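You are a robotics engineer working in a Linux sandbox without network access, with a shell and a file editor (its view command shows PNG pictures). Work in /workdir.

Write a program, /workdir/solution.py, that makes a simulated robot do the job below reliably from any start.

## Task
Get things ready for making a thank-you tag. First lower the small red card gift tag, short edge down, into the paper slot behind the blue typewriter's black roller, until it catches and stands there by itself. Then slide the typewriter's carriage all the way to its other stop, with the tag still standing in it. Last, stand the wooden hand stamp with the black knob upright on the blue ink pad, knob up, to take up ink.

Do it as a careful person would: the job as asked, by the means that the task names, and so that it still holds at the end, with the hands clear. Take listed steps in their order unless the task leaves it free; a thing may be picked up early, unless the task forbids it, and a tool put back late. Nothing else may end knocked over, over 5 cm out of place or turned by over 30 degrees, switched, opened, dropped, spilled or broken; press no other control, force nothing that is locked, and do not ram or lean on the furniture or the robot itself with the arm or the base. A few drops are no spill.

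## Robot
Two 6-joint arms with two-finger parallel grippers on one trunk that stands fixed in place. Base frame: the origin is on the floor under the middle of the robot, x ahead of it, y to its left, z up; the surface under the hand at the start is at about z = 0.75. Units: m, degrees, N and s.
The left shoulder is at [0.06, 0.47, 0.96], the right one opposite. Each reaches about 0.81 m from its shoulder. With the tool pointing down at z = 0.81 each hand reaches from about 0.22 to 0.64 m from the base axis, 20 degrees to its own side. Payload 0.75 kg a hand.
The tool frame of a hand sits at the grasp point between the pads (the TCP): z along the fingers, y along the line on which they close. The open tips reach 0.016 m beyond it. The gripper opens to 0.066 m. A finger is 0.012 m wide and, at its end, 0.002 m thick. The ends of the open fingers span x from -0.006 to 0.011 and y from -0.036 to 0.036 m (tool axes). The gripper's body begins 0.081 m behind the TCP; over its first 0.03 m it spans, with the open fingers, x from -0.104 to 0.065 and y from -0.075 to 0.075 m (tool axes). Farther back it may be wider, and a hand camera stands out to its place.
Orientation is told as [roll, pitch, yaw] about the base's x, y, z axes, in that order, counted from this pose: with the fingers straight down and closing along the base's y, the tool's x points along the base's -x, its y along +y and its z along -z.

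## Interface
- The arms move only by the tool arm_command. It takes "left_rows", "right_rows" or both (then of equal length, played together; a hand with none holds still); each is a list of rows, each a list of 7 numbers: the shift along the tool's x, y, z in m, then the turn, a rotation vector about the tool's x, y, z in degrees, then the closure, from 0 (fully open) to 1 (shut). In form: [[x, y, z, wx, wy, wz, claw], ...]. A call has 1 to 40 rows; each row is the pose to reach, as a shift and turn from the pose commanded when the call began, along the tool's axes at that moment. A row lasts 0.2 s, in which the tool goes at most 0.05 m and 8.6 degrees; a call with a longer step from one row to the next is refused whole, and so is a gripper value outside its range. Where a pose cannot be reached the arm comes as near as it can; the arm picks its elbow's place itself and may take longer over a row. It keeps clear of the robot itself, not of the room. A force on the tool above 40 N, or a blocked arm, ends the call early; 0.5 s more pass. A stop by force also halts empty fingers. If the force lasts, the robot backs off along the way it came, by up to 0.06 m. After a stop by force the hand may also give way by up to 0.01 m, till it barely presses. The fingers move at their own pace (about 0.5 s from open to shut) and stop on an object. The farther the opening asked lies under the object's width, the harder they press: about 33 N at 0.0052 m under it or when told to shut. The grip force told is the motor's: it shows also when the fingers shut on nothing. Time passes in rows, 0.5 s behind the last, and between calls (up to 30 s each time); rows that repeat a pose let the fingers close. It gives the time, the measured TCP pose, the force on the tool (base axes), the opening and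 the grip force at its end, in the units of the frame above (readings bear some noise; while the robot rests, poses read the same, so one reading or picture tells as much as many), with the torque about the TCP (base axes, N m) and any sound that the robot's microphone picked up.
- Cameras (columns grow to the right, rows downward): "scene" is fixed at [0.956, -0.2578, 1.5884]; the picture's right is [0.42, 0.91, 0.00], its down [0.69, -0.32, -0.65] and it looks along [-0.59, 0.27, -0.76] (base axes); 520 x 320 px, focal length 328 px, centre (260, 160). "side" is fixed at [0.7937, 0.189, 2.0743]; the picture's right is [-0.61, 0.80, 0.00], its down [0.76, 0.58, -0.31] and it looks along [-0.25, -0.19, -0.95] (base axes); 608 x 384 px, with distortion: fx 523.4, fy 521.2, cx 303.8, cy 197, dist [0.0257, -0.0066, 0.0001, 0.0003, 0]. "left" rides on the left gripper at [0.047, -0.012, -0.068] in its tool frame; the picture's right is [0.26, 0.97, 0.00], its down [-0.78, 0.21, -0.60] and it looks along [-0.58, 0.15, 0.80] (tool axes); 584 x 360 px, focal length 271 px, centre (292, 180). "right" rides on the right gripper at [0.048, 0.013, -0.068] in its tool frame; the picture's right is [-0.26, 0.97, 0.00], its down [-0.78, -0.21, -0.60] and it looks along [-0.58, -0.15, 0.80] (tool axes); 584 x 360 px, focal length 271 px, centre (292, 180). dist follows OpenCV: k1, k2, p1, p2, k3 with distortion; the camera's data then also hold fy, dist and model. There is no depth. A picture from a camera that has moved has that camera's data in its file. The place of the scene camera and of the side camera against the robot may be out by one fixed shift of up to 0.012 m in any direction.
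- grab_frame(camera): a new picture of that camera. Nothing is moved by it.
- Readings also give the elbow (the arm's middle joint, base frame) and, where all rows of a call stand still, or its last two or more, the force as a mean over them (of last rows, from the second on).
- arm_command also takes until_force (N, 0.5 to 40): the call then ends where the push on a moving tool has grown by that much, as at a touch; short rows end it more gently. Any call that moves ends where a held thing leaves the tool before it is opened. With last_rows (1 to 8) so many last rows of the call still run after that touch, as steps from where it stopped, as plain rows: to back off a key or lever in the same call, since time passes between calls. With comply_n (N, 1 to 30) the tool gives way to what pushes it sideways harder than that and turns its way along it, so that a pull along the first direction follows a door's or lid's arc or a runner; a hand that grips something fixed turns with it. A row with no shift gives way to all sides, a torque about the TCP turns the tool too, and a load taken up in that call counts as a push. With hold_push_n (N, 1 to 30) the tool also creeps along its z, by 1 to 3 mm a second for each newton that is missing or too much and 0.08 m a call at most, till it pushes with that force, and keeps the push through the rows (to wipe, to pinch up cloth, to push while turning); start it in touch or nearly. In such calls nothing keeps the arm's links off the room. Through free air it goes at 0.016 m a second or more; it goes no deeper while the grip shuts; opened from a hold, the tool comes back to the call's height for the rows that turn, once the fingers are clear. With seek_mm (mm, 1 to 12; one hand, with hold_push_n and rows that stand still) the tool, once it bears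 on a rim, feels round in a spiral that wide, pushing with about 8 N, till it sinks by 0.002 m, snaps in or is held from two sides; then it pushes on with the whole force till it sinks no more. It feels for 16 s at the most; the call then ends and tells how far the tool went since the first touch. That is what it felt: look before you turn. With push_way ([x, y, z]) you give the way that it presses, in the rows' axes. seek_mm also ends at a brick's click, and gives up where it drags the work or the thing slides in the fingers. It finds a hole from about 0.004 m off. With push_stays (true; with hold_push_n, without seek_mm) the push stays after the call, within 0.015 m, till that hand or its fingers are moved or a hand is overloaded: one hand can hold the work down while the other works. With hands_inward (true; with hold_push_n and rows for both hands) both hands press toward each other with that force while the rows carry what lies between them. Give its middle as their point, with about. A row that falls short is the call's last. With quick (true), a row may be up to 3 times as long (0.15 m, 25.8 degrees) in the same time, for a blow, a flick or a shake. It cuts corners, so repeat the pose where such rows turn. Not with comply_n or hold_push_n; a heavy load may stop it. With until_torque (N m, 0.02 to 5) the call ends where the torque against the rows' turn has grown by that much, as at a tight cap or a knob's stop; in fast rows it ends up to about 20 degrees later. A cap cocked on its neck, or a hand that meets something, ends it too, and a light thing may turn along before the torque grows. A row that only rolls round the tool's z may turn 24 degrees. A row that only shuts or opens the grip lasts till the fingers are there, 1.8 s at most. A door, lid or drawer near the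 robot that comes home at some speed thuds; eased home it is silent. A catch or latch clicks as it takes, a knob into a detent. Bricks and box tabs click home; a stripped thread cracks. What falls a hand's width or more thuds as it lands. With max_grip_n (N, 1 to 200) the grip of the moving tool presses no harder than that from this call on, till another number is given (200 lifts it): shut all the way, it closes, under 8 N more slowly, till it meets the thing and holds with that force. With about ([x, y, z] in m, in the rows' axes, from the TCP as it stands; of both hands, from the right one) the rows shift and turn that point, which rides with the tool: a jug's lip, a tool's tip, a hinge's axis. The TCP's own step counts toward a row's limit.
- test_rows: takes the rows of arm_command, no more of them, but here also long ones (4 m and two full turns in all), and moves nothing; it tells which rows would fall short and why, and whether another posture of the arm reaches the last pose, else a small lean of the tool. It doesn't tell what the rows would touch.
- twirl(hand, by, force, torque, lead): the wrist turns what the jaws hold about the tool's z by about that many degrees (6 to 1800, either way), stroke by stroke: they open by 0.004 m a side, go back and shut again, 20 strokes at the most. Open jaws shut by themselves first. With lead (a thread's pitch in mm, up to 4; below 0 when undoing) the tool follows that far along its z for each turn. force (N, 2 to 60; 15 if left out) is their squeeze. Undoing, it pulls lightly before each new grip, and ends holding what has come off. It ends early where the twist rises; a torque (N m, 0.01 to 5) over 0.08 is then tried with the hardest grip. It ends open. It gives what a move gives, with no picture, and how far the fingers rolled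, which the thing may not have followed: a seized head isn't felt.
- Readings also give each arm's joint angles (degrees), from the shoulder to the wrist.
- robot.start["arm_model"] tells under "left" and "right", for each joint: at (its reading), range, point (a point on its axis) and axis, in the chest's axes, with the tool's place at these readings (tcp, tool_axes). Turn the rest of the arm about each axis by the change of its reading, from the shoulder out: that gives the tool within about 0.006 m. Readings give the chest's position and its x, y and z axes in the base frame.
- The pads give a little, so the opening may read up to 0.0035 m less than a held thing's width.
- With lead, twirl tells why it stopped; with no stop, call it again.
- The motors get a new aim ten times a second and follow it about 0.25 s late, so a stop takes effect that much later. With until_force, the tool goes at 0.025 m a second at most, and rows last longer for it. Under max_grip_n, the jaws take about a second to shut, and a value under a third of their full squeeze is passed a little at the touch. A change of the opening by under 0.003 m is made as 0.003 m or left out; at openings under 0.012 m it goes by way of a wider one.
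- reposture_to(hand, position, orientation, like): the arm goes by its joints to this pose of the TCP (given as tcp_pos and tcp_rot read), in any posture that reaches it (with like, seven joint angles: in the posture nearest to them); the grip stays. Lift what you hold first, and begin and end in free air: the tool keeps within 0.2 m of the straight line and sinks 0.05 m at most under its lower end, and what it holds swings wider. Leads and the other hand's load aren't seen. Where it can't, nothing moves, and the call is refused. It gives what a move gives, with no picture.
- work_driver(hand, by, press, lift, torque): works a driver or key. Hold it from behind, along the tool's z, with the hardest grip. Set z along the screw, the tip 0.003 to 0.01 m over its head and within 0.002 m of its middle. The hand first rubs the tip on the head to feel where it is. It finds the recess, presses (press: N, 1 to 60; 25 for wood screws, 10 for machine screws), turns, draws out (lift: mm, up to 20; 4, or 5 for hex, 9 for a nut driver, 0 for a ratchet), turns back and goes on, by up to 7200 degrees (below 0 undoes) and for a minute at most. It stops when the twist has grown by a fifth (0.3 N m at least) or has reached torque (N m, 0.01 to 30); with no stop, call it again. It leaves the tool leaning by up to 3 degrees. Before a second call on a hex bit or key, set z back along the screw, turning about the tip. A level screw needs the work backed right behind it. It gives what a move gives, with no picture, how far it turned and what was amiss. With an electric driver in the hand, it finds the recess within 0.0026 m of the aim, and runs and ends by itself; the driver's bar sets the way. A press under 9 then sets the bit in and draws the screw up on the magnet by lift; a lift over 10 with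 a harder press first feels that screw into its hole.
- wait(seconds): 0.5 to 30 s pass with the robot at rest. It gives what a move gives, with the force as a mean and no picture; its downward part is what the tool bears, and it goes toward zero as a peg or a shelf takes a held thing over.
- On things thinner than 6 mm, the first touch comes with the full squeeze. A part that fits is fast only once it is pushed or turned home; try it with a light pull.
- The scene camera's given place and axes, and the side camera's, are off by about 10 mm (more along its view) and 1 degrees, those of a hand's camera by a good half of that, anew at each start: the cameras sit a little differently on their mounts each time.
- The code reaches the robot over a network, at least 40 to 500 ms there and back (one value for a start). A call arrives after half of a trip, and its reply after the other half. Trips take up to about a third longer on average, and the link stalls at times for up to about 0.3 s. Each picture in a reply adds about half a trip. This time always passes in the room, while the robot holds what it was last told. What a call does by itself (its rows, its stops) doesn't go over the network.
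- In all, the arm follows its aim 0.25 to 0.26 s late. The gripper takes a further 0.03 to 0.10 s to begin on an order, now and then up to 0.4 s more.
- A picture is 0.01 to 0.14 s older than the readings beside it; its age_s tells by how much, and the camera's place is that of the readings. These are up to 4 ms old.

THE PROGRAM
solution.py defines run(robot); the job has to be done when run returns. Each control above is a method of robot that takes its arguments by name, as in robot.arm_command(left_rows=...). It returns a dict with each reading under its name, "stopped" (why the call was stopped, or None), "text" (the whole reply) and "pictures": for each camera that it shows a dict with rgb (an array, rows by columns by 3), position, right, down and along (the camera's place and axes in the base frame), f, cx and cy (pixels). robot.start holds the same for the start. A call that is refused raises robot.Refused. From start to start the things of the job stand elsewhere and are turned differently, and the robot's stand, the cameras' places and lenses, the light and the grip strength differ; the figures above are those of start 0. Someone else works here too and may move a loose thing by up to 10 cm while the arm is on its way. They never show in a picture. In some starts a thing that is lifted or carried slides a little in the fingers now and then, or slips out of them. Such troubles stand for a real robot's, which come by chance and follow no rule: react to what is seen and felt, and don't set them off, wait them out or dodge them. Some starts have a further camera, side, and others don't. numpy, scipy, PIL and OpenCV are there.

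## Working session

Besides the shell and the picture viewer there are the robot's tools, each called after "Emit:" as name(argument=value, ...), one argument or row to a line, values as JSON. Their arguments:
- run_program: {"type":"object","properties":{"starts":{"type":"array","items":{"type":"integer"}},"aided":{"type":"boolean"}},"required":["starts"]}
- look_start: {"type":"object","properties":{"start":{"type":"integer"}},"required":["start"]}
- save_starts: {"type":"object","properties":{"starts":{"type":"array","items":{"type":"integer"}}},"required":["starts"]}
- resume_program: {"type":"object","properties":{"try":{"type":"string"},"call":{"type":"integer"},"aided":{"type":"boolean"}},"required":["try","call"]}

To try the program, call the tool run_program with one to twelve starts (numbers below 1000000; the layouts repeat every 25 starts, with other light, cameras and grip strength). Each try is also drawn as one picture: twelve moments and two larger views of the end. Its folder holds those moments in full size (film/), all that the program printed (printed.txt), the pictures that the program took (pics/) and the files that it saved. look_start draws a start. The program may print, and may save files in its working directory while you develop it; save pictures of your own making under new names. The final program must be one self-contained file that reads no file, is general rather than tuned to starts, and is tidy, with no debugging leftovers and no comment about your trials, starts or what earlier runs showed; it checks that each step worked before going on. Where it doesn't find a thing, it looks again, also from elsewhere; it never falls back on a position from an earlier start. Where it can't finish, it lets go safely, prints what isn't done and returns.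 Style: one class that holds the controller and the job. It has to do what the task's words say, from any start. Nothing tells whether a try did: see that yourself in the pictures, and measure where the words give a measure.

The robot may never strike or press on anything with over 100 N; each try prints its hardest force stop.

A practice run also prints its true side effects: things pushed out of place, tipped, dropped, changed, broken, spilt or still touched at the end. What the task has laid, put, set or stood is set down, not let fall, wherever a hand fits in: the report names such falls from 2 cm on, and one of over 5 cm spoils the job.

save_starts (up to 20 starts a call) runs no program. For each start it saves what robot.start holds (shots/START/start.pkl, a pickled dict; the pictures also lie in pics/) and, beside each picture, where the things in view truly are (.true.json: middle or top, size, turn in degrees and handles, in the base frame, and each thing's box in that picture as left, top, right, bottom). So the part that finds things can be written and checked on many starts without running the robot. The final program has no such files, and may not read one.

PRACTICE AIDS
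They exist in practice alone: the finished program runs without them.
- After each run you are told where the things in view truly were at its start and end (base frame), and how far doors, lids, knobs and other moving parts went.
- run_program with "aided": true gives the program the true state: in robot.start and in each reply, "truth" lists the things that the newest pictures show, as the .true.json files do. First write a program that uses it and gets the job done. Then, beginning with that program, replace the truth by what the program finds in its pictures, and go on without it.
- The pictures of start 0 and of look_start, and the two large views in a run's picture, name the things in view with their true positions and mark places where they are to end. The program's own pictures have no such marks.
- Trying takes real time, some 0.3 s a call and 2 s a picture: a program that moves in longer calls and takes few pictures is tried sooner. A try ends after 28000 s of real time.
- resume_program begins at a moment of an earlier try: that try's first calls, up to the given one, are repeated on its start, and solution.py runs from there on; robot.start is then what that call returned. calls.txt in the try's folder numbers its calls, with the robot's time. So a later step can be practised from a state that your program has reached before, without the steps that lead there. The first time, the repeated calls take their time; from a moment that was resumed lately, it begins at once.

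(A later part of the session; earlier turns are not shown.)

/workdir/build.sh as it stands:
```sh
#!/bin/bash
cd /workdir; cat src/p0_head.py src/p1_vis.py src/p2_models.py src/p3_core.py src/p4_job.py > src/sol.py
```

```bash
cd /workdir && cat src/p4_job.py && cat dev/dbg.py && cat dev/t_plan.py
```

```text
    def spot(self, view, name, height=0.0):
        """Finds a loose thing in a view, near where it was or anywhere else."""
        before = self.beliefs()
        near = self.known(name) and self.bodies[name].parent is None and self.refit(view, name, (12, 12, 0, 0, 0, 8))
        if near < 0.85:
            after = self.beliefs()
            self.believe(before)
            if self.find(view, name, height, max(0.7, near + 0.1)):
                return True
            self.believe(after)
        return near > 0

    def see_typewriter(self, view, search=False):
        """Fits the typewriter and its carriage to a view; tells whether the typewriter showed."""
        seen = self.known("typewriter") and self.fit(view, "typewriter", 0.75)
        if not seen and not (search and self.find(view, "typewriter", 0, 0.8)):
            return False
        if not self.known("carriage"):
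            self.place("carriage", pose(), (0.5, 2, 0.7, 0, 0, 0), "typewriter")
        self.fit(view, "carriage")
        return True

    def overlook(self, hand, x, y):
        """A pose at a safe height from which the hand's camera sees a place on the table, clear of the fingers."""
        out = np.array([x, y]) - self.arms[hand].points[0, :2]
        azimuth = np.degrees(np.arctan2(out[1], out[0]))
        tilt = np.clip(100 * (np.linalg.norm(out) - 0.45), -15, 25)
        tool = aiming((0, 0, SAFE_HEIGHT), heading(azimuth, tilt), heading(azimuth + 90, 90))
        eye = self.bodies[hand + " eye"].anchor[:3, 3]
        seen = apply(tool, eye + 0.33 * unit([-0.38, -5 * eye[1], 1]))
        return pose((x - seen[0], y - seen[1], 0)) @ tool

    def seek(self, hand, name, height=0.0):
        """Looks for a loose thing with a hand's camera: first where it was last seen, then from other places."""
        places = [self.where(name)[:2, 3]] if self.known(name) else []
        for x, y in places + LOOKOUTS[hand]:
            if self.posture(hand, self.overlook(hand, x, y)) is not None:
                self.swing(hand, self.overlook(hand, x, y))
                view = self.picture(hand)
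                self.see_typewriter(view)
                if self.spot(view, name, height):
                    return
        raise Trouble(f"the {name} is nowhere to be seen")

    def survey(self):
        """Learns where each hand's camera sits from the fingers that it shows, and finds the typewriter."""
        for hand, side in zip(HANDS, (1, -1)):
            for x, y in ((0.38, 0.48), (0.45, 0.42), (0.42, 0.56)):
                self.swing(hand, aiming((x, side * y, SAFE_HEIGHT), heading(180, 15), (0, 1, 0)))
                view = self.picture(hand)
                self.bodies[hand].model = gripper_model(self.arms[hand].width, DARK)
                if self.fit(view, hand, 0.75, 20):
                    break
            else:
                raise Trouble(f"the {hand} camera does not show the fingers")
        for camera in self.fixed_cameras:
            view = self.picture(camera)
            if not self.known("typewriter"):
                self.see_typewriter(view, True)
            for name, height in (("tag", POT_HEIGHT), ("pad", 0)):
                if not self.known(name):
                    self.find(view, name, height)
        places = [apply(self.where("typewriter"), (-0.14, -0.07, 0))[:2]] if self.known("typewriter") else []
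        for x, y in places + [(0.36, -0.12), (0.3, -0.2), (0.4, -0.05)]:
            self.swing("right", aiming((x, y, SAFE_HEIGHT), heading(180, 10), (0, 1, 0)))
            if self.see_typewriter(self.picture("right"), True):
                return
        raise Trouble("the typewriter is nowhere to be seen")

    # ------------------------------------------------------------ the tag

    def tag_in_slot(self, height):
        """The tag's pose with its foot at this height. It comes in a little from the side, toward the slot's middle."""
        aside = 0.005 + 0.4 * (height - SLOT_FLOOR)
        return self.where("carriage") @ pose((0, -aside, height + TAG_HALF), (0, np.pi / 2, 0))

    def tag_foot(self):
        """The middle of the tag's lower edge in the carriage's frame, and how far the tag leans (degrees)."""
        tag = inverse(self.where("carriage")) @ self.where("tag")
        return apply(tag, (TAG_HALF, 0, 0)), np.degrees(np.arccos(np.clip(-tag[2, 0], -1, 1)))

    def take_tag(self):
        """Takes the tag by the corner that overhangs its pot; tells whether it is in the hand."""
        self.seek("right", "tag", POT_HEIGHT)
        corner = (-0.041, -0.02, 0)
        for lean in (30, 35, 40, 45, 50):
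            held = inverse(aiming(corner, heading(lean, 90), (0, 0, 1)))
            angles = self.posture("right", self.tag_in_slot(SLOT_LIP + 0.03) @ inverse(held))
            if angles is not None and angles[2] > 48:
                break

        def goal(back, up):
            grasp = aiming(corner, heading(lean, 80), (0, 0, 1))
            return pose((0, 0, up)) @ self.where("tag") @ grasp @ pose((0, 0, -back))

        self.swing("right", goal(0.08, 0.13))
        self.grip("right", 0.032)
        for back, up in ((0.08, 0.03), (0.04, 0.004), (0, 0.004)):
            self.move("right", goal(back, up), 0.003 if back else 0.002, 0.03 if back else 0.015)
            if not self.spot(self.picture("right"), "tag", POT_HEIGHT) or \
                    gap(self.where("right"), goal(back, up))[0] > 0.006 + 0.4 * back:
                self.back_off("right", 0.08 - back)
                return False
        self.grip("right", 0)
        lying = self.where("tag")
        self.place("tag", held, (3, 0.5, 3, 1.5, 1.5, 3), "right")
        self.move("right", pose((0, 0, 0.05)) @ self.where("right"), pace=0.015)
        holds = self.refit(self.picture("right"), "tag", TAG_SLIDES)
        self.move("right", pose((0, 0, 0.17)) @ self.where("right"))
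        if not holds:
            self.place("tag", lying, (10, 10, 2, 0.3, 0.3, 8))
            self.grip("right", FULL_OPENING)
        return holds

    def back_off(self, hand, distance):
        """Draws the hand back along its fingers and lifts it to the safe height."""
        self.move(hand, self.where(hand) @ pose((0, 0, -distance)), pace=0.015)
        self.move(hand, pose((0, 0, max(SAFE_HEIGHT - self.where(hand)[2, 3], 0))) @ self.where(hand))

    def watch_tag(self):
        """Fits the typewriter and the tag to both hands' views; tells whether the tag showed."""
        seen = False
        for hand in HANDS:
            view = self.picture(hand)
            self.see_typewriter(view)
            seen |= self.refit(view, "tag", TAG_SLIDES) > 0
        return seen

    def carry_tag(self, height):
        return self.tag_in_slot(height) @ inverse(self.where("tag")) @ self.where("right")

    def lower_tag(self):
        """Lowers the tag into the slot in stages; tells whether it has come down to the slot's floor."""
        for height in (*np.add(SLOT_LIP, (0.05, 0.025, 0.006, -0.005, -0.02)), SLOT_FLOOR - 0.001):
            moved = self.glide("right", self.carry_tag(height), 0.008, height > SLOT_LIP)
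            if not self.watch_tag():
                raise Trouble("the tag is no longer in the fingers")
            foot, lean = self.tag_foot()
            if not moved or height < SLOT_LIP + 0.01 and (abs(foot[0]) > 0.004 or foot[2] > height + 0.006 or lean > 8):
                return False
        return True

    def insert_tag(self):
        if not any(self.take_tag() for _ in range(4)):
            raise Trouble("the tag could not be picked up")
        self.swing("left", self.where("carriage") @ aiming((-0.06, 0.2, 0.22), heading(-80, 28), (1, 0.17, 0)))
        self.see_typewriter(self.picture("left"))
        self.swing("right", pose((0, -0.03, 0)) @ self.carry_tag(SLOT_LIP + 0.08))
        for _ in range(4):
            if self.lower_tag():
                break
            self.move("right", pose((0, -0.02, SLOT_LIP + 0.06 - self.tag_foot()[0][2])) @ self.where("right"), pace=0.015)
            self.watch_tag()
        else:
            raise Trouble("the tag does not go into the slot")
        self.place("tag", inverse(self.where("carriage")) @ self.where("tag"), (2, 2, 1, 2, 5, 2), "carriage")
        self.grip("right", 0.03)
        self.move("right", self.where("right") @ pose((0, 0, -0.06)), pace=0.015)
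        self.check_tag(self.watch_tag())

    def check_tag(self, seen):
        foot, lean = self.tag_foot()
        if not seen or foot[2] > SLOT_FLOOR + 0.008 or abs(foot[0]) > 0.006 or lean > 15:
            raise Trouble("the tag does not stand in the slot")

    # ------------------------------------------------------------ the carriage

    def travel(self):
        return (inverse(self.where("typewriter")) @ self.where("carriage"))[1, 3]

    def push_carriage(self):
        """Takes the roller's right knob and pushes the carriage along until it goes no farther."""
        def knob(back, up):
            return self.where("carriage") @ aiming(np.add(ROLLER_END, (0, -back, up)), heading(90, 35), (1, 0, 0))

        self.move("right", knob(0.03, 0.1))
        self.grip("right", 0.045)
        self.move("right", knob(0.015, 0.04), 0.004)
        self.see_typewriter(self.picture("right"))
        self.move("right", knob(0, 0), 0.003, 0.015)
        self.grip("right", 0, max_grip_n=20)
        start, along = self.where("right"), self.where("typewriter")[:3, 1]
        first = aim = travel = self.travel()
        force, stalls = 5, 0
        while self.arms["right"].width > 0.018 and force < 25 and travel < TRAVEL + 0.012:
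            aim = min(aim, travel + 0.002) + np.clip(TRAVEL + 0.002 - travel, 0.002, 0.03)
            self.haul("right", pose((aim - first) * along) @ start, force * along)
            last, travel = travel, first + (self.where("right") - start)[:3, 3] @ along
            stalls = stalls + 1 if travel - last < 0.0007 else 0
            print(f'{travel*1000:.1f}/{force:.0f}',end=' ')
            if stalls >= 2 and travel > TRAVEL - 0.002:
                break
            force += 3 if stalls or aim - travel > 0.004 else 0
        self.relax("right")
        self.grip("right", 0.04, max_grip_n=200)
        self.place("carriage", pose((0, min(travel, TRAVEL), 0)), (0.5, 4, 0.7, 0, 0, 0), "typewriter")
        self.loosen("typewriter", (2, 2, 0, 0, 0, 0.5))
        self.move("right", pose((0, -0.02, 0.05)) @ self.where("right"), pace=0.015)
        self.move("right", knob(0.04, 0.15))

    def slide_carriage(self):
        for _ in range(3):
            self.push_carriage()
            self.swing("right", self.where("typewriter") @ aiming((-0.16, -0.03, 0.26), heading(180, 5), (0, 1, 0)))
            view = self.picture("right")
            seen = self.see_typewriter(view, True) and self.refit(view, "carriage", (0, 25, 0, 0, 0, 0))
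            self.check_tag(self.refit(view, "tag", (3, 8, 2, 2, 8, 8)))
            if seen and self.travel() > TRAVEL - 0.003:
                self.swing("right", aiming((0.35, -0.35, SAFE_HEIGHT), heading(0, 0), (0, 1, 0)))
                return
            self.swing("right", self.where("carriage") @ aiming(np.add(ROLLER_END, (0, -0.04, 0.15)), heading(90, 35), (1, 0, 0)))
        raise Trouble("the carriage does not go to its other stop")

    # ------------------------------------------------------------ the stamp

    def lane(self, tool):
        """The way out from a grasp: a little up, back along the fingers, then straight up."""
        back = pose((0, 0, 0.012)) @ tool @ pose((0, 0, -0.08))
        return [tool, back, pose((0, 0, SAFE_HEIGHT - back[2, 3])) @ back]

    def lane_cost(self, tool, held, travel, near=None):
        """How awkward a grasp's lane is for the left arm with the carriage so far along; the joint angles at its top."""
        arm, (low, back, top) = self.arms["left"], self.lane(tool)
        gripper, carriage = gripper_model(KNOB_OPENING), self.where("typewriter") @ pose((0, travel, 0))
        obstacles = [(self.bodies["typewriter"].model, self.where("typewriter")), (self.bodies["carriage"].model, carriage),
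                     (self.bodies["tag"].model, carriage @ inverse(self.where("carriage")) @ self.where("tag"))]
        steps = [low, between(low, back, 0.3), between(low, back, 0.65), back, between(back, top, 0.4), top]
        room = apply(low, gripper.marks)[:, 2].min() - TABLE_TOP - 0.005
        for step in steps:
            for other in obstacles:
                room = min(room, clearance(gripper, step, *other),
                           clearance(self.bodies["stamp"].model, step @ held, *other) + 0.005)
                if room < 0.006:
                    return np.inf, None
        cost, angles = 0, self.posture("left", low, near)
        if angles is None:
            return np.inf, None
        for step in steps:
            angles, reached = solve(arm, self.as_read("left", step), angles)
            if not reached or abs(angles[4]) < 15 or np.abs(angles - np.clip(angles, *(arm.limits + JOINT_ROOM))).max() > 3:
                return np.inf, None
            cost = max(cost, max(0, 35 - abs(angles[4])) + max(0, 55 - angles[2]) + 0.1 * abs(angles[3]))
        return cost + 3000 * max(0, 0.025 - room), angles

    def stamp_on_pad(self, yaw):
        return self.where("pad") @ pose((0, 0, PAD_HEIGHT), (0, 0, np.radians(yaw)))

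    def plan_setting(self, held, near):
        """The best way to stand the stamp, held like this, on the pad: its cost, its turn on the pad, joint angles."""
        options = []
        for yaw in (0, 180, 15, -15, 165, 195, 30, -30, 150, 210, 60, -60, 120, 240, 90, 270):
            askew = 0.4 * abs((yaw + 90) % 180 - 90)
            if options and min(options)[0] < askew + 8:
                break
            cost, angles = self.lane_cost(self.stamp_on_pad(yaw) @ inverse(held), held, TRAVEL, near)
            if angles is not None:
                options.append((cost + askew + 0.04 * np.abs(angles - near).sum(), yaw, angles))
        return min(options, default=(np.inf, None, None))

    def plan_grasp(self, travel):
        """The best grasp on the stamp's knob: its cost, its pose on the stamp and the joint angles atop its lane."""
        best = (np.inf, None, None)
        for tilt in (0, 20, 35, 50, 60):
            if best[0] < tilt + 15:
                break
            picks = []
            for azimuth in range(0, 360, 30):
                for side in (1, -1) if tilt else (1,):
                    grasp = aiming((0, 0, KNOB_HEIGHT), heading(azimuth, tilt), heading(azimuth + 90 * side, 90))
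                    cost, angles = self.lane_cost(self.where("stamp") @ grasp, inverse(grasp), travel)
                    if angles is not None:
                        picks.append((cost + tilt + 0.04 * np.abs(angles - self.arms["left"].angles).sum(), grasp, angles))
            for cost, grasp, angles in sorted(picks, key=lambda pick: pick[0]):
                if cost + 8 < best[0]:
                    cost += self.plan_setting(inverse(grasp), angles)[0]
                    best = (cost, grasp, angles) if cost < best[0] else best
        print('plan',round(best[0],1),best[1] is not None and (np.degrees(np.arccos(-best[1][2,2])).round(),best[2].round()))
        return best

    def take_stamp(self):
        """Takes the stamp by its knob and lifts it; tells whether it is in the hand."""
        self.seek("left", "stamp")
        _, grasp, angles = self.plan_grasp(self.travel())
        if grasp is None:
            raise Trouble("there is no clear way to take the stamp to the pad")
        planned = self.where("stamp")
        self.swing("left", None, angles)
        self.grip("left", KNOB_OPENING)
        for back in (0.09, 0.04, 0):
            self.move("left", self.where("stamp") @ grasp @ pose((0, 0, -back)), 0.003 + 0.05 * back, 0.015 + 0.2 * back)
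            view = self.picture("left")
            seen = self.spot(view, "stamp")
            far, turn = gap(planned, self.where("stamp"))
            if not seen or far > 0.025 or turn > 20:
                self.back_off("left", 0.09 - back)
                return False
        self.grip("left", 0)
        if not self.holds_stamp():
            self.grip("left", KNOB_OPENING)
            self.back_off("left", 0.09)
            return False
        standing = self.where("stamp")
        self.place("stamp", inverse(grasp), (3, 1, 3, 2, 5, 5), "left")
        low, back, top = self.lane(self.where("left"))
        self.move("left", pose((0, 0, 0.012)) @ low, pace=0.01)
        self.move("left", back, pace=0.02)
        self.move("left", top)
        if not self.holds_stamp():
            self.place("stamp", standing, (10, 10, 2, 0.3, 0.3, 8))
            self.grip("left", FULL_OPENING)
            return False
        self.refit(self.picture("left"), "stamp", STAMP_SLIDES)
        return True

    def holds_stamp(self):
        return self.bodies["stamp"].model is not None and self.arms["left"].claw == 1 and self.arms["left"].width > 0.012

    def fetch_stamp(self):
        if not any(self.take_stamp() for _ in range(4)):
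            raise Trouble("the stamp could not be picked up")

    def set_stamp(self):
        """Stands the stamp on the pad; tells whether it has let go of it there."""
        def goal():
            return self.stamp_on_pad(yaw) @ inverse(self.where("stamp")) @ self.where("left")

        _, yaw, angles = self.plan_setting(inverse(self.where("left")) @ self.where("stamp"), self.arms["left"].angles)
        if yaw is None:
            raise Trouble("there is no clear way to the pad")
        print('set',_,yaw,angles.round())
        planned = self.where("pad")
        self.swing("left", None, angles)
        for back in (None, 0.08, 0):
            if back is not None:
                self.move("left", pose((0, 0, 0.012)) @ goal() @ pose((0, 0, -back)), 0.004, 0.015 + 0.2 * back)
            view = self.picture("left")
            seen = self.spot(view, "pad")
            self.refit(view, "stamp", STAMP_SLIDES)
            far, turn = gap(planned, self.where("pad"))
            if not self.holds_stamp() or back is not None and not seen or far > 0.025 or turn > 20:
                self.back_off("left", 0 if back is None else 0.08 - back)
                return False
        self.glide("left", pose((0, 0, -0.003)) @ goal(), 0.004, False)
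        self.relax("left")
        self.place("stamp", self.stamp_on_pad(yaw), (3, 3, 1, 1, 1, 3))
        self.grip("left", KNOB_OPENING)
        self.move("left", self.lane(self.where("left"))[1], pace=0.015)
        view = self.picture("left")
        self.fit(view, "pad")
        self.refit(view, "stamp", (8, 8, 2, 3, 3, 8))
        self.back_off("left", 0)
        return True

    def run(self):
        self.survey()
        self.insert_tag()
        self.move("left", pose((0, 0.05, 0.04)) @ self.where("left"))
        self.seek("left", "pad")
        self.seek("left", "stamp")
        if self.plan_grasp(TRAVEL)[0] > self.plan_grasp(0)[0] + 15:
            self.fetch_stamp()
        self.slide_carriage()
        for _ in range(4):
            if not self.holds_stamp():
                self.fetch_stamp()
            if self.set_stamp():
                break
            self.seek("left", "pad")


def run(robot):
    TagJob(robot).run()
import sys,pickle,traceback; sys.path.insert(0,'/workdir/src')
import sol; from sol import *
f=lambda v,n=1:' '.join(f'{a:5.{n}f}' for a in v)
def draw(v,lines,g=0.75):
    im=(255*(v.rgb[...,::-1]/255)**g).astype(np.uint8); im=cv2.resize(im,None,fx=2,fy=2,interpolation=cv2.INTER_CUBIC)
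    for px,c in lines:
        for p in px: cv2.circle(im,tuple(int(round(a*8)) for a in (p+.5)*2-.5),9,c,-1,cv2.LINE_AA,3)
    return im
class Dbg(TagJob):
    def __init__(s,robot):
        s.L=open('log.txt','w'); s.n=0; s.depth=0; s.views=[]; s.cur=None
        super().__init__(robot)
    def log(s,*a): print(*a,file=s.L,flush=True)
    def note(s,r):
        super().note(r)
        t=r.get('text','')
        extra=[l for l in t.split('\n') if l and not l.startswith(('time','left_','right_','chest','truth','left joints','right joints','stops so far'))]
        if extra and s.n: s.log('   TEXT',extra[:4])
    def flush(s):
        if s.cur is not None:
            v,lines=s.cur; im=draw(v,list(lines.values())); cv2.putText(im,f'{s.n} {v.eye}',(4,24),0,.8,(0,255,0),2); cv2.imwrite(f'v{s.n:02d}.jpg',im); s.cur=None
    def picture(s,c):
        s.flush(); v=super().picture(c); s.n+=1; s.cur=(v,{}); s.log(f'PIC {s.n} {c}')
        s.views.append(dict(cam=c,rgb=v.rgb.astype(np.uint8),f=v.f,centre=v.centre,stated=v.stated,beliefs=s.beliefs(),widths={h:a.width for h,a in s.arms.items()}))
        return v
    def rel(s,name):
        b=s.bodies[name]; W=s.where(name); out=f'{f(W[:3,3]*1000)} rot {f(Rotation.from_matrix(W[:3,:3]).as_euler("xyz",degrees=True))}' if name!='tag' or b.parent is None else ''
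        if name in HANDS: out='eye '+f(s.error[s.bodies[name+' eye'].slot]*[1e3,1e3,1e3,57.3,57.3,57.3])
        if name=='carriage': out=f'travel {(inverse(s.where("typewriter"))@W)[1,3]*1000:.1f}'
        if name in('tag','stamp') and b.parent: out+=' err '+f(s.error[b.slot]*[1e3,1e3,1e3,57.3,57.3,57.3])
        if name=='tag' and b.parent and s.known('carriage'):
            T=inverse(s.where('carriage'))@W; out+=' | foot '+f(apply(T,[0.05,0,0])*1000)+' tilt '+f(np.degrees([T[0,0],T[1,0],T[0,1]]))
        return out
    def said(s,kind,view,name,sh):
        h=view.eye.split()[0]; b=s.bodies[h if h in HANDS else view.eye]
        s.log(f'   {kind} {name:10s} {sh:.2f}',s.rel(name) if s.known(name) else '','| hand',f(s.error[b.slot]*[1e3,1e3,1e3,57.3,57.3,57.3]))
        if s.known(name) and s.cur is not None and view is s.cur[0]: s.cur[1][name]=(s.outline_of(view,name).pixels,(0,255,0) if sh else (255,0,255))
    def fit(s,view,name,*a,**k):
        sh=super().fit(view,name,*a,**k)
        if not s.depth: s.said('fit ',view,name,sh)
        return sh
    def refit(s,view,name,*a,**k):
        s.depth+=1; sh=super().refit(view,name,*a,**k); s.depth-=1; s.said('refi',view,name,sh); return sh
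    def haul(s,h,goal,*a,**k):
        r=super().haul(h,goal,*a,**k); s.rep(h,goal,'haul'); return r
    def find(s,view,name,*a,**k):
        s.depth+=1; sh=super().find(view,name,*a,**k); s.depth-=1; s.said('find',view,name,sh); return sh
    def rep(s,h,goal,tag):
        arm=s.arms[h]
        s.log(h[0],tag,f(goal[:3,3]*1000,0),'| e',f((s.where(h)-goal)[:3,3]*1000),f'{gap(s.where(h),goal)[1]:.1f}','| q',f(arm.angles,0),'| lag',f(arm.angles-arm.aim,2),'| F',f(arm.force,0),f"t {s.reply['time']:.0f}",s.reply['stopped'] or '')
    def glide(s,h,goal,*a,**k):
        r=super().glide(h,goal,*a,**k); s.rep(h,goal,'glide'); return r
    def swing(s,h,goal,*a,**k):
        r=super().swing(h,goal,*a,**k); s.rep(h,goal if goal is not None else s.where(h),'swing'); return r
    def relax(s,h):
        w=s.where(h); r=super().relax(h); s.rep(h,w,'relax'); return r
    def grip(s,h,w,**k):
        r=super().grip(h,w,**k); s.log(h[0],'grip',w,s.arms[h].width,s.reply[h+'_grasp_force'],'F',f(s.arms[h].force,0),s.reply['stopped'] or ''); return r
def run(robot):
    j=Dbg(robot)
    try: j.run()
    except Exception as e: traceback.print_exc(file=j.L); print('FAILED',repr(e),[x.name for x in traceback.extract_tb(e.__traceback__)][2:])
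    finally:
        j.flush(); j.L.close(); pickle.dump(dict(views=j.views,start={k:v for k,v in robot.start.items()}),open('views.pkl','wb'))
import sys,pickle,json,glob,time; sys.path.insert(0,'/workdir/src')
import sol; from sol import *
class R: pass
def job(s,travel=0.09):
    r=R(); r.start=pickle.load(open(f'/workdir/shots/{s}/start.pkl','rb'))
    j=TagJob(r); o={}
    for f in glob.glob(f'/workdir/shots/{s}/**/*.true.json',recursive=True):
        for t in json.load(open(f))['things']: o[t['name']]=t
    x,y,_=o['typewriter paper slot']['top']
    z=(0,)*6
    j.place('typewriter',upright(x,y,0,0),z); j.place('carriage',pose((0,travel,0)),z,'typewriter')
    j.place('tag',pose((0,-0.005,SLOT_FLOOR+0.05),(0,np.pi/2,0)),z,'carriage')
    for n,k in (('stamp','thanks stamp'),('pad','blue ink pad')):
        j.place(n,upright(*o[k]['centre'][:2],0,np.radians(o[k]['yaw'])),z)
    j.arms['left'].angles=np.array([27.,11,89,0,68,5])
    return j
if __name__=='__main__':
  for s in map(int,sys.argv[1:]):
    j=job(s); t=time.time()
    try: j.plan_grasp(0.09); j.plan_grasp(0)
    except Trouble as e: print(e)
    print(s,f'{time.time()-t:.1f}s')
```

```bash
cd /workdir && ./build.sh && cat solution.py && ls runs | tail -5
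```

```text
import sys; sys.path.insert(0,'/workdir/dev')
from dbg import run
013_start1
014_start0
014_start16
014_start24
014_start5
```

Emit:
run_program(
  starts=[0,24,3,6],
)

```text
start 0: the program ran to its end; ended at 150 s after 73 calls; force stops 1, the hardest at 40 N; side effects: none; picture: runs/015_start0/film.png
truly, at the start (base frame, m): gift tag middle [0.58, -0.33, 0.819], turned -90.0 degrees; typewriter paper slot top [0.536, -0.05, 0.833], turned -90.0 degrees; typewriter carriage middle [0.519, -0.048, 0.846], slid to 0.0 (shut 0.0, open 0.09); thanks stamp middle [0.274, 0.17, 0.784], turned 156.0 degrees; blue ink pad middle [0.665, 0.217, 0.757], turned 18.0 degrees; digit 1 key middle [0.378, 0.062, 0.819], slid to -0.0 (shut 0.0, open 0.009); digit 2 key middle [0.378, 0.04, 0.819], slid to -0.0 (shut 0.0, open 0.009); letter q key middle [0.357, 0.051, 0.81], slid to -0.0 (shut 0.0, open 0.009); letter w key middle [0.357, 0.029, 0.81], slid to -0.0 (shut 0.0, open 0.009); digit 3 key middle [0.378, 0.017, 0.819], slid to -0.0 (shut 0.0, open 0.009); letter a key middle [0.336, 0.04, 0.801], slid to -0.0 (shut 0.0, open 0.009); letter e key middle [0.357, 0.006, 0.81], slid to -0.0 (shut 0.0, open 0.009); letter s key middle [0.336, 0.017, 0.801], slid to -0.0 (shut 0.0, open 0.009); digit 4 key middle [0.378, -0.005, 0.819], slid to -0.0 (shut 0.0, open 0.009); digit 8 key middle [0.378, -0.095, 0.819], slid to -0.0 (shut 0.0, open 0.009); digit 7 key middle [0.378, -0.073, 0.819], slid to -0.0 (shut 0.0, open 0.009)
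truly, at the end (base frame, m): gift tag middle [0.539, 0.037, 0.883], turned -90.0 degrees; typewriter paper slot top [0.536, 0.04, 0.833], turned -90.0 degrees; typewriter carriage middle [0.519, 0.042, 0.846], slid to 0.09 (shut 0.0, open 0.09); thanks stamp middle [0.274, 0.17, 0.784], turned 156.0 degrees; blue ink pad middle [0.665, 0.217, 0.757], turned 18.0 degrees; digit 8 key middle [0.378, -0.095, 0.819], slid to -0.0 (shut 0.0, open 0.009); digit 7 key middle [0.378, -0.073, 0.819], slid to -0.0 (shut 0.0, open 0.009); digit 9 key middle [0.378, -0.118, 0.819], slid to -0.0 (shut 0.0, open 0.009); digit 6 key middle [0.378, -0.05, 0.819], slid to -0.0 (shut 0.0, open 0.009); digit 0 key middle [0.378, -0.14, 0.819], slid to -0.0 (shut 0.0, open 0.009); digit 5 key middle [0.378, -0.028, 0.819], slid to -0.0 (shut 0.0, open 0.009); letter u key middle [0.357, -0.084, 0.81], slid to -0.0 (shut 0.0, open 0.009); letter i key middle [0.357, -0.106, 0.81], slid to -0.0 (shut 0.0, open 0.009); letter y key middle [0.357, -0.061, 0.81], slid to -0.0 (shut 0.0, open 0.009); letter o key middle [0.357, -0.129, 0.81], slid to -0.0 (shut 0.0, open 0.009); letter t key middle [0.357, -0.039, 0.81], slid to -0.0 (shut 0.0, open 0.009)
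truly, parts that move: typewriter carriage slides from 0 (shut) to 90 (open) mm: 0 at the start, 0 to 90 on the way, 90 at the end; digit 1 key slides from 0 (shut) to 9 (open) mm: -0 at the start, -0 to -0 on the way, -0 at the end; digit 2 key slides from 0 (shut) to 9 (open) mm: -0 at the start, -0 to -0 on the way, -0 at the end; letter q key slides from 0 (shut) to 9 (open) mm: -0 at the start, -0 to -0 on the way, -0 at the end; letter w key slides from 0 (shut) to 9 (open) mm: -0 at the start, -0 to -0 on the way, -0 at the end; digit 3 key slides from 0 (shut) to 9 (open) mm: -0 at the start, -0 to -0 on the way, -0 at the end; letter a key slides from 0 (shut) to 9 (open) mm: -0 at the start, -0 to -0 on the way, -0 at the end; letter e key slides from 0 (shut) to 9 (open) mm: -0 at the start, -0 to -0 on the way, -0 at the end
plan 65.6 (np.float64(35.0), array([ 28.,  -7., 118.,  39.,  67.,  80.]))
plan 65.6 (np.float64(35.0), array([ 28.,  -7., 118.,  39.,  67.,  80.]))
31.8/5 63.2/5 90.3/5 91.1/5 91.1/5 90.8/8 FAILED Trouble('the tag does not stand in the slot') ['slide_carriage', 'check_tag']

start 24: the program ran to its end; ended at 135 s after 74 calls; force stops 0; side effects: none; picture: runs/015_start24/film.png
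truly, at the start (base frame, m): gift tag middle [0.53, -0.38, 0.819], turned -90.0 degrees; typewriter paper slot top [0.486, -0.1, 0.833], turned -90.0 degrees; typewriter carriage middle [0.469, -0.098, 0.846], slid to 0.0 (shut 0.0, open 0.09); thanks stamp middle [0.415, 0.215, 0.784], turned 56.0 degrees; blue ink pad middle [0.626, 0.177, 0.757], turned 120.0 degrees; digit 7 key middle [0.328, -0.122, 0.819], slid to -0.0 (shut 0.0, open 0.009); digit 8 key middle [0.328, -0.145, 0.819], slid to -0.0 (shut 0.0, open 0.009); digit 6 key middle [0.328, -0.1, 0.819], slid to -0.0 (shut 0.0, open 0.009); digit 9 key middle [0.328, -0.167, 0.819], slid to -0.0 (shut 0.0, open 0.009); digit 5 key middle [0.328, -0.077, 0.819], slid to -0.0 (shut 0.0, open 0.009); digit 0 key middle [0.328, -0.19, 0.819], slid to -0.0 (shut 0.0, open 0.009); letter u key middle [0.307, -0.134, 0.81], slid to -0.0 (shut 0.0, open 0.009); letter y key middle [0.307, -0.111, 0.81], slid to -0.0 (shut 0.0, open 0.009); digit 4 key middle [0.328, -0.055, 0.819], slid to -0.0 (shut 0.0, open 0.009); letter i key middle [0.307, -0.156, 0.81], slid to -0.0 (shut 0.0, open 0.009); letter t key middle [0.307, -0.089, 0.81], slid to -0.0 (shut 0.0, open 0.009)
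truly, at the end (base frame, m): gift tag middle [0.484, -0.014, 0.883], turned -90.0 degrees; typewriter paper slot top [0.486, -0.01, 0.833], turned -90.0 degrees; typewriter carriage middle [0.469, -0.008, 0.846], slid to 0.09 (shut 0.0, open 0.09); thanks stamp middle [0.415, 0.215, 0.784], turned 56.0 degrees; blue ink pad middle [0.626, 0.177, 0.757], turned 120.0 degrees; digit 7 key middle [0.328, -0.122, 0.819], slid to -0.0 (shut 0.0, open 0.009); digit 8 key middle [0.328, -0.145, 0.819], slid to -0.0 (shut 0.0, open 0.009); digit 6 key middle [0.328, -0.1, 0.819], slid to -0.0 (shut 0.0, open 0.009); digit 9 key middle [0.328, -0.167, 0.819], slid to -0.0 (shut 0.0, open 0.009); digit 5 key middle [0.328, -0.077, 0.819], slid to -0.0 (shut 0.0, open 0.009); digit 0 key middle [0.328, -0.19, 0.819], slid to -0.0 (shut 0.0, open 0.009); letter u key middle [0.307, -0.134, 0.81], slid to -0.0 (shut 0.0, open 0.009); letter y key middle [0.307, -0.111, 0.81], slid to -0.0 (shut 0.0, open 0.009); letter i key middle [0.307, -0.156, 0.81], slid to -0.0 (shut 0.0, open 0.009); letter t key middle [0.307, -0.089, 0.81], slid to -0.0 (shut 0.0, open 0.009); letter o key middle [0.307, -0.179, 0.81], slid to -0.0 (shut 0.0, open 0.009)
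truly, parts that move: typewriter carriage slides from 0 (shut) to 90 (open) mm: 0 at the start, 0 to 90 on the way, 90 at the end; digit 7 key slides from 0 (shut) to 9 (open) mm: -0 at the start, -0 to -0 on the way, -0 at the end; digit 8 key slides from 0 (shut) to 9 (open) mm: -0 at the start, -0 to -0 on the way, -0 at the end; digit 6 key slides from 0 (shut) to 9 (open) mm: -0 at the start, -0 to -0 on the way, -0 at the end; digit 9 key slides from 0 (shut) to 9 (open) mm: -0 at the start, -0 to -0 on the way, -0 at the end; digit 5 key slides from 0 (shut) to 9 (open) mm: -0 at the start, -0 to -0 on the way, -0 at the end; digit 0 key slides from 0 (shut) to 9 (open) mm: -0 at the start, -0 to -0 on the way, -0 at the end; letter u key slides from 0 (shut) to 9 (open) mm: -0 at the start, -0 to -0 on the way, -0 at the end
plan 54.8 (np.float64(20.0), array([ 24.,   8.,  94.,  21.,  70., -75.]))
plan 54.8 (np.float64(20.0), array([ 24.,   8.,  94.,  21.,  70., -75.]))
34.0/5 65.1/5 89.8/5 90.5/5 90.6/5 90.6/8 FAILED Trouble('the tag does not stand in the slot') ['slide_carriage', 'check_tag']

start 3: the program ran to its end; ended at 173 s after 94 calls; force stops 5, the hardest at 40 N; side effects: thanks stamp is still touched; picture: runs/015_start3/film.png
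truly, at the start (base frame, m): gift tag middle [0.53, -0.33, 0.819], turned -90.0 degrees; typewriter paper slot top [0.486, -0.05, 0.833], turned -90.0 degrees; typewriter carriage middle [0.469, -0.048, 0.846], slid to 0.0 (shut 0.0, open 0.09); thanks stamp middle [0.378, 0.185, 0.784], turned -127.0 degrees; blue ink pad middle [0.562, 0.267, 0.757], turned 142.0 degrees; digit 1 key middle [0.328, 0.062, 0.819], slid to -0.0 (shut 0.0, open 0.009); digit 2 key middle [0.328, 0.04, 0.819], slid to -0.0 (shut 0.0, open 0.009); digit 6 key middle [0.328, -0.05, 0.819], slid to -0.0 (shut 0.0, open 0.009); digit 7 key middle [0.328, -0.073, 0.819], slid to -0.0 (shut 0.0, open 0.009); digit 5 key middle [0.328, -0.028, 0.819], slid to -0.0 (shut 0.0, open 0.009); letter q key middle [0.307, 0.051, 0.81], slid to -0.0 (shut 0.0, open 0.009); digit 8 key middle [0.328, -0.095, 0.819], slid to -0.0 (shut 0.0, open 0.009); digit 4 key middle [0.328, -0.005, 0.819], slid to -0.0 (shut 0.0, open 0.009); letter y key middle [0.307, -0.061, 0.81], slid to -0.0 (shut 0.0, open 0.009); letter t key middle [0.307, -0.039, 0.81], slid to -0.0 (shut 0.0, open 0.009); digit 9 key middle [0.328, -0.118, 0.819], slid to -0.0 (shut 0.0, open 0.009)
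truly, at the end (base frame, m): gift tag middle [0.484, 0.027, 0.883], turned -90.0 degrees; typewriter paper slot top [0.486, 0.033, 0.833], turned -90.0 degrees; typewriter carriage middle [0.469, 0.035, 0.846], slid to 0.0832 (shut 0.0, open 0.09); thanks stamp middle [0.408, 0.19, 0.988], turned -125.0 degrees; blue ink pad middle [0.562, 0.267, 0.757], turned 142.0 degrees; digit 7 key middle [0.328, -0.073, 0.819], slid to -0.0 (shut 0.0, open 0.009); digit 8 key middle [0.328, -0.095, 0.819], slid to -0.0 (shut 0.0, open 0.009); digit 6 key middle [0.328, -0.05, 0.819], slid to -0.0 (shut 0.0, open 0.009); digit 9 key middle [0.328, -0.118, 0.819], slid to -0.0 (shut 0.0, open 0.009); digit 5 key middle [0.328, -0.028, 0.819], slid to -0.0 (shut 0.0, open 0.009); letter u key middle [0.307, -0.084, 0.81], slid to -0.0 (shut 0.0, open 0.009); digit 0 key middle [0.328, -0.14, 0.819], slid to -0.0 (shut 0.0, open 0.009); letter y key middle [0.307, -0.061, 0.81], slid to -0.0 (shut 0.0, open 0.009); letter i key middle [0.307, -0.106, 0.81], slid to -0.0 (shut 0.0, open 0.009); letter t key middle [0.307, -0.039, 0.81], slid to -0.0 (shut 0.0, open 0.009); letter o key middle [0.307, -0.129, 0.81], slid to -0.0 (shut 0.0, open 0.009)
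truly, parts that move: typewriter carriage slides from 0 (shut) to 90 (open) mm: 0 at the start, 0 to 83.2 on the way, 83.2 at the end; digit 1 key slides from 0 (shut) to 9 (open) mm: -0 at the start, -0 to -0 on the way, -0 at the end; digit 2 key slides from 0 (shut) to 9 (open) mm: -0 at the start, -0 to -0 on the way, -0 at the end; digit 6 key slides from 0 (shut) to 9 (open) mm: -0 at the start, -0 to -0 on the way, -0 at the end; digit 7 key slides from 0 (shut) to 9 (open) mm: -0 at the start, -0 to -0 on the way, -0 at the end; digit 5 key slides from 0 (shut) to 9 (open) mm: -0 at the start, -0 to -0 on the way, -0 at the end; letter q key slides from 0 (shut) to 9 (open) mm: -0 at the start, -0 to -0 on the way, -0 at the end; digit 8 key slides from 0 (shut) to 9 (open) mm: -0 at the start, -0 to -0 on the way, -0 at the end
plan 105.8 (np.float64(50.0), array([  12.,    6.,  108.,   51.,   75., -105.]))
plan 34.0 (np.float64(20.0), array([29., 21., 75., 20., 92., 53.]))
plan 34.6 (np.float64(20.0), array([29., 21., 74., 20., 93., 53.]))
24.5/5 52.4/8 80.2/11 86.6/14 86.7/17 88.4/20 88.9/23 FAILED Trouble('the tag does not stand in the slot') ['slide_carriage', 'check_tag']

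start 6: the program ran to its end; ended at 113 s after 79 calls; force stops 1, the hardest at 40 N; side effects: none; picture: runs/015_start6/film.png
truly, at the start (base frame, m): gift tag middle [0.53, -0.33, 0.819], turned -90.0 degrees; typewriter paper slot top [0.486, -0.05, 0.833], turned -90.0 degrees; typewriter carriage middle [0.469, -0.048, 0.846], slid to 0.0 (shut 0.0, open 0.09); thanks stamp middle [0.31, 0.379, 0.784], turned -95.0 degrees; blue ink pad middle [0.5, 0.383, 0.757], turned 175.0 degrees; digit 8 key middle [0.328, -0.095, 0.819], slid to -0.0 (shut 0.0, open 0.009); digit 7 key middle [0.328, -0.072, 0.819], slid to -0.0 (shut 0.0, open 0.009); digit 9 key middle [0.328, -0.117, 0.819], slid to -0.0 (shut 0.0, open 0.009); digit 6 key middle [0.328, -0.05, 0.819], slid to -0.0 (shut 0.0, open 0.009); digit 0 key middle [0.328, -0.14, 0.819], slid to -0.0 (shut 0.0, open 0.009); digit 5 key middle [0.328, -0.027, 0.819], slid to -0.0 (shut 0.0, open 0.009); letter u key middle [0.307, -0.084, 0.81], slid to -0.0 (shut 0.0, open 0.009); letter i key middle [0.307, -0.106, 0.81], slid to -0.0 (shut 0.0, open 0.009); letter y key middle [0.307, -0.061, 0.81], slid to -0.0 (shut 0.0, open 0.009); letter o key middle [0.307, -0.129, 0.81], slid to -0.0 (shut 0.0, open 0.009); digit 4 key middle [0.328, -0.005, 0.819], slid to -0.0 (shut 0.0, open 0.009)
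truly, at the end (base frame, m): gift tag middle [0.488, 0.039, 0.883], turned -90.0 degrees; typewriter paper slot top [0.486, 0.04, 0.833], turned -90.0 degrees; typewriter carriage middle [0.469, 0.042, 0.846], slid to 0.09 (shut 0.0, open 0.09); thanks stamp middle [0.31, 0.379, 0.784], turned -95.0 degrees; blue ink pad middle [0.5, 0.383, 0.757], turned 175.0 degrees; digit 8 key middle [0.328, -0.095, 0.819], slid to -0.0 (shut 0.0, open 0.009); digit 7 key middle [0.328, -0.072, 0.819], slid to -0.0 (shut 0.0, open 0.009); digit 9 key middle [0.328, -0.117, 0.819], slid to -0.0 (shut 0.0, open 0.009); digit 6 key middle [0.328, -0.05, 0.819], slid to -0.0 (shut 0.0, open 0.009); digit 0 key middle [0.328, -0.14, 0.819], slid to -0.0 (shut 0.0, open 0.009); digit 5 key middle [0.328, -0.027, 0.819], slid to -0.0 (shut 0.0, open 0.009); letter u key middle [0.307, -0.084, 0.81], slid to -0.0 (shut 0.0, open 0.009); letter i key middle [0.307, -0.106, 0.81], slid to -0.0 (shut 0.0, open 0.009); letter y key middle [0.307, -0.061, 0.81], slid to -0.0 (shut 0.0, open 0.009); letter o key middle [0.307, -0.129, 0.81], slid to -0.0 (shut 0.0, open 0.009); letter t key middle [0.307, -0.039, 0.81], slid to -0.0 (shut 0.0, open 0.009)
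truly, parts that move: typewriter carriage slides from 0 (shut) to 90 (open) mm: 0 at the start, 0 to 90 on the way, 90 at the end; digit 8 key slides from 0 (shut) to 9 (open) mm: -0 at the start, -0 to -0 on the way, -0 at the end; digit 7 key slides from 0 (shut) to 9 (open) mm: -0 at the start, -0 to -0 on the way, -0 at the end; digit 9 key slides from 0 (shut) to 9 (open) mm: -0 at the start, -0 to -0 on the way, -0 at the end; digit 6 key slides from 0 (shut) to 9 (open) mm: -0 at the start, -0 to -0 on the way, -0 at the end; digit 0 key slides from 0 (shut) to 9 (open) mm: -0 at the start, -0 to -0 on the way, -0 at the end; digit 5 key slides from 0 (shut) to 9 (open) mm: -0 at the start, -0 to -0 on the way, -0 at the end; letter u key slides from 0 (shut) to 9 (open) mm: -0 at the start, -0 to -0 on the way, -0 at the end
plan 13.7 (np.float64(0.0), array([ 19., -17., 119.,   1.,  76., -15.]))
plan 13.7 (np.float64(0.0), array([ 19., -17., 119.,   1.,  76., -15.]))
33.5/5 62.9/5 90.6/5 91.4/5 91.5/5 91.1/8 FAILED Trouble('the tag does not stand in the slot') ['slide_carriage', 'check_tag']
```

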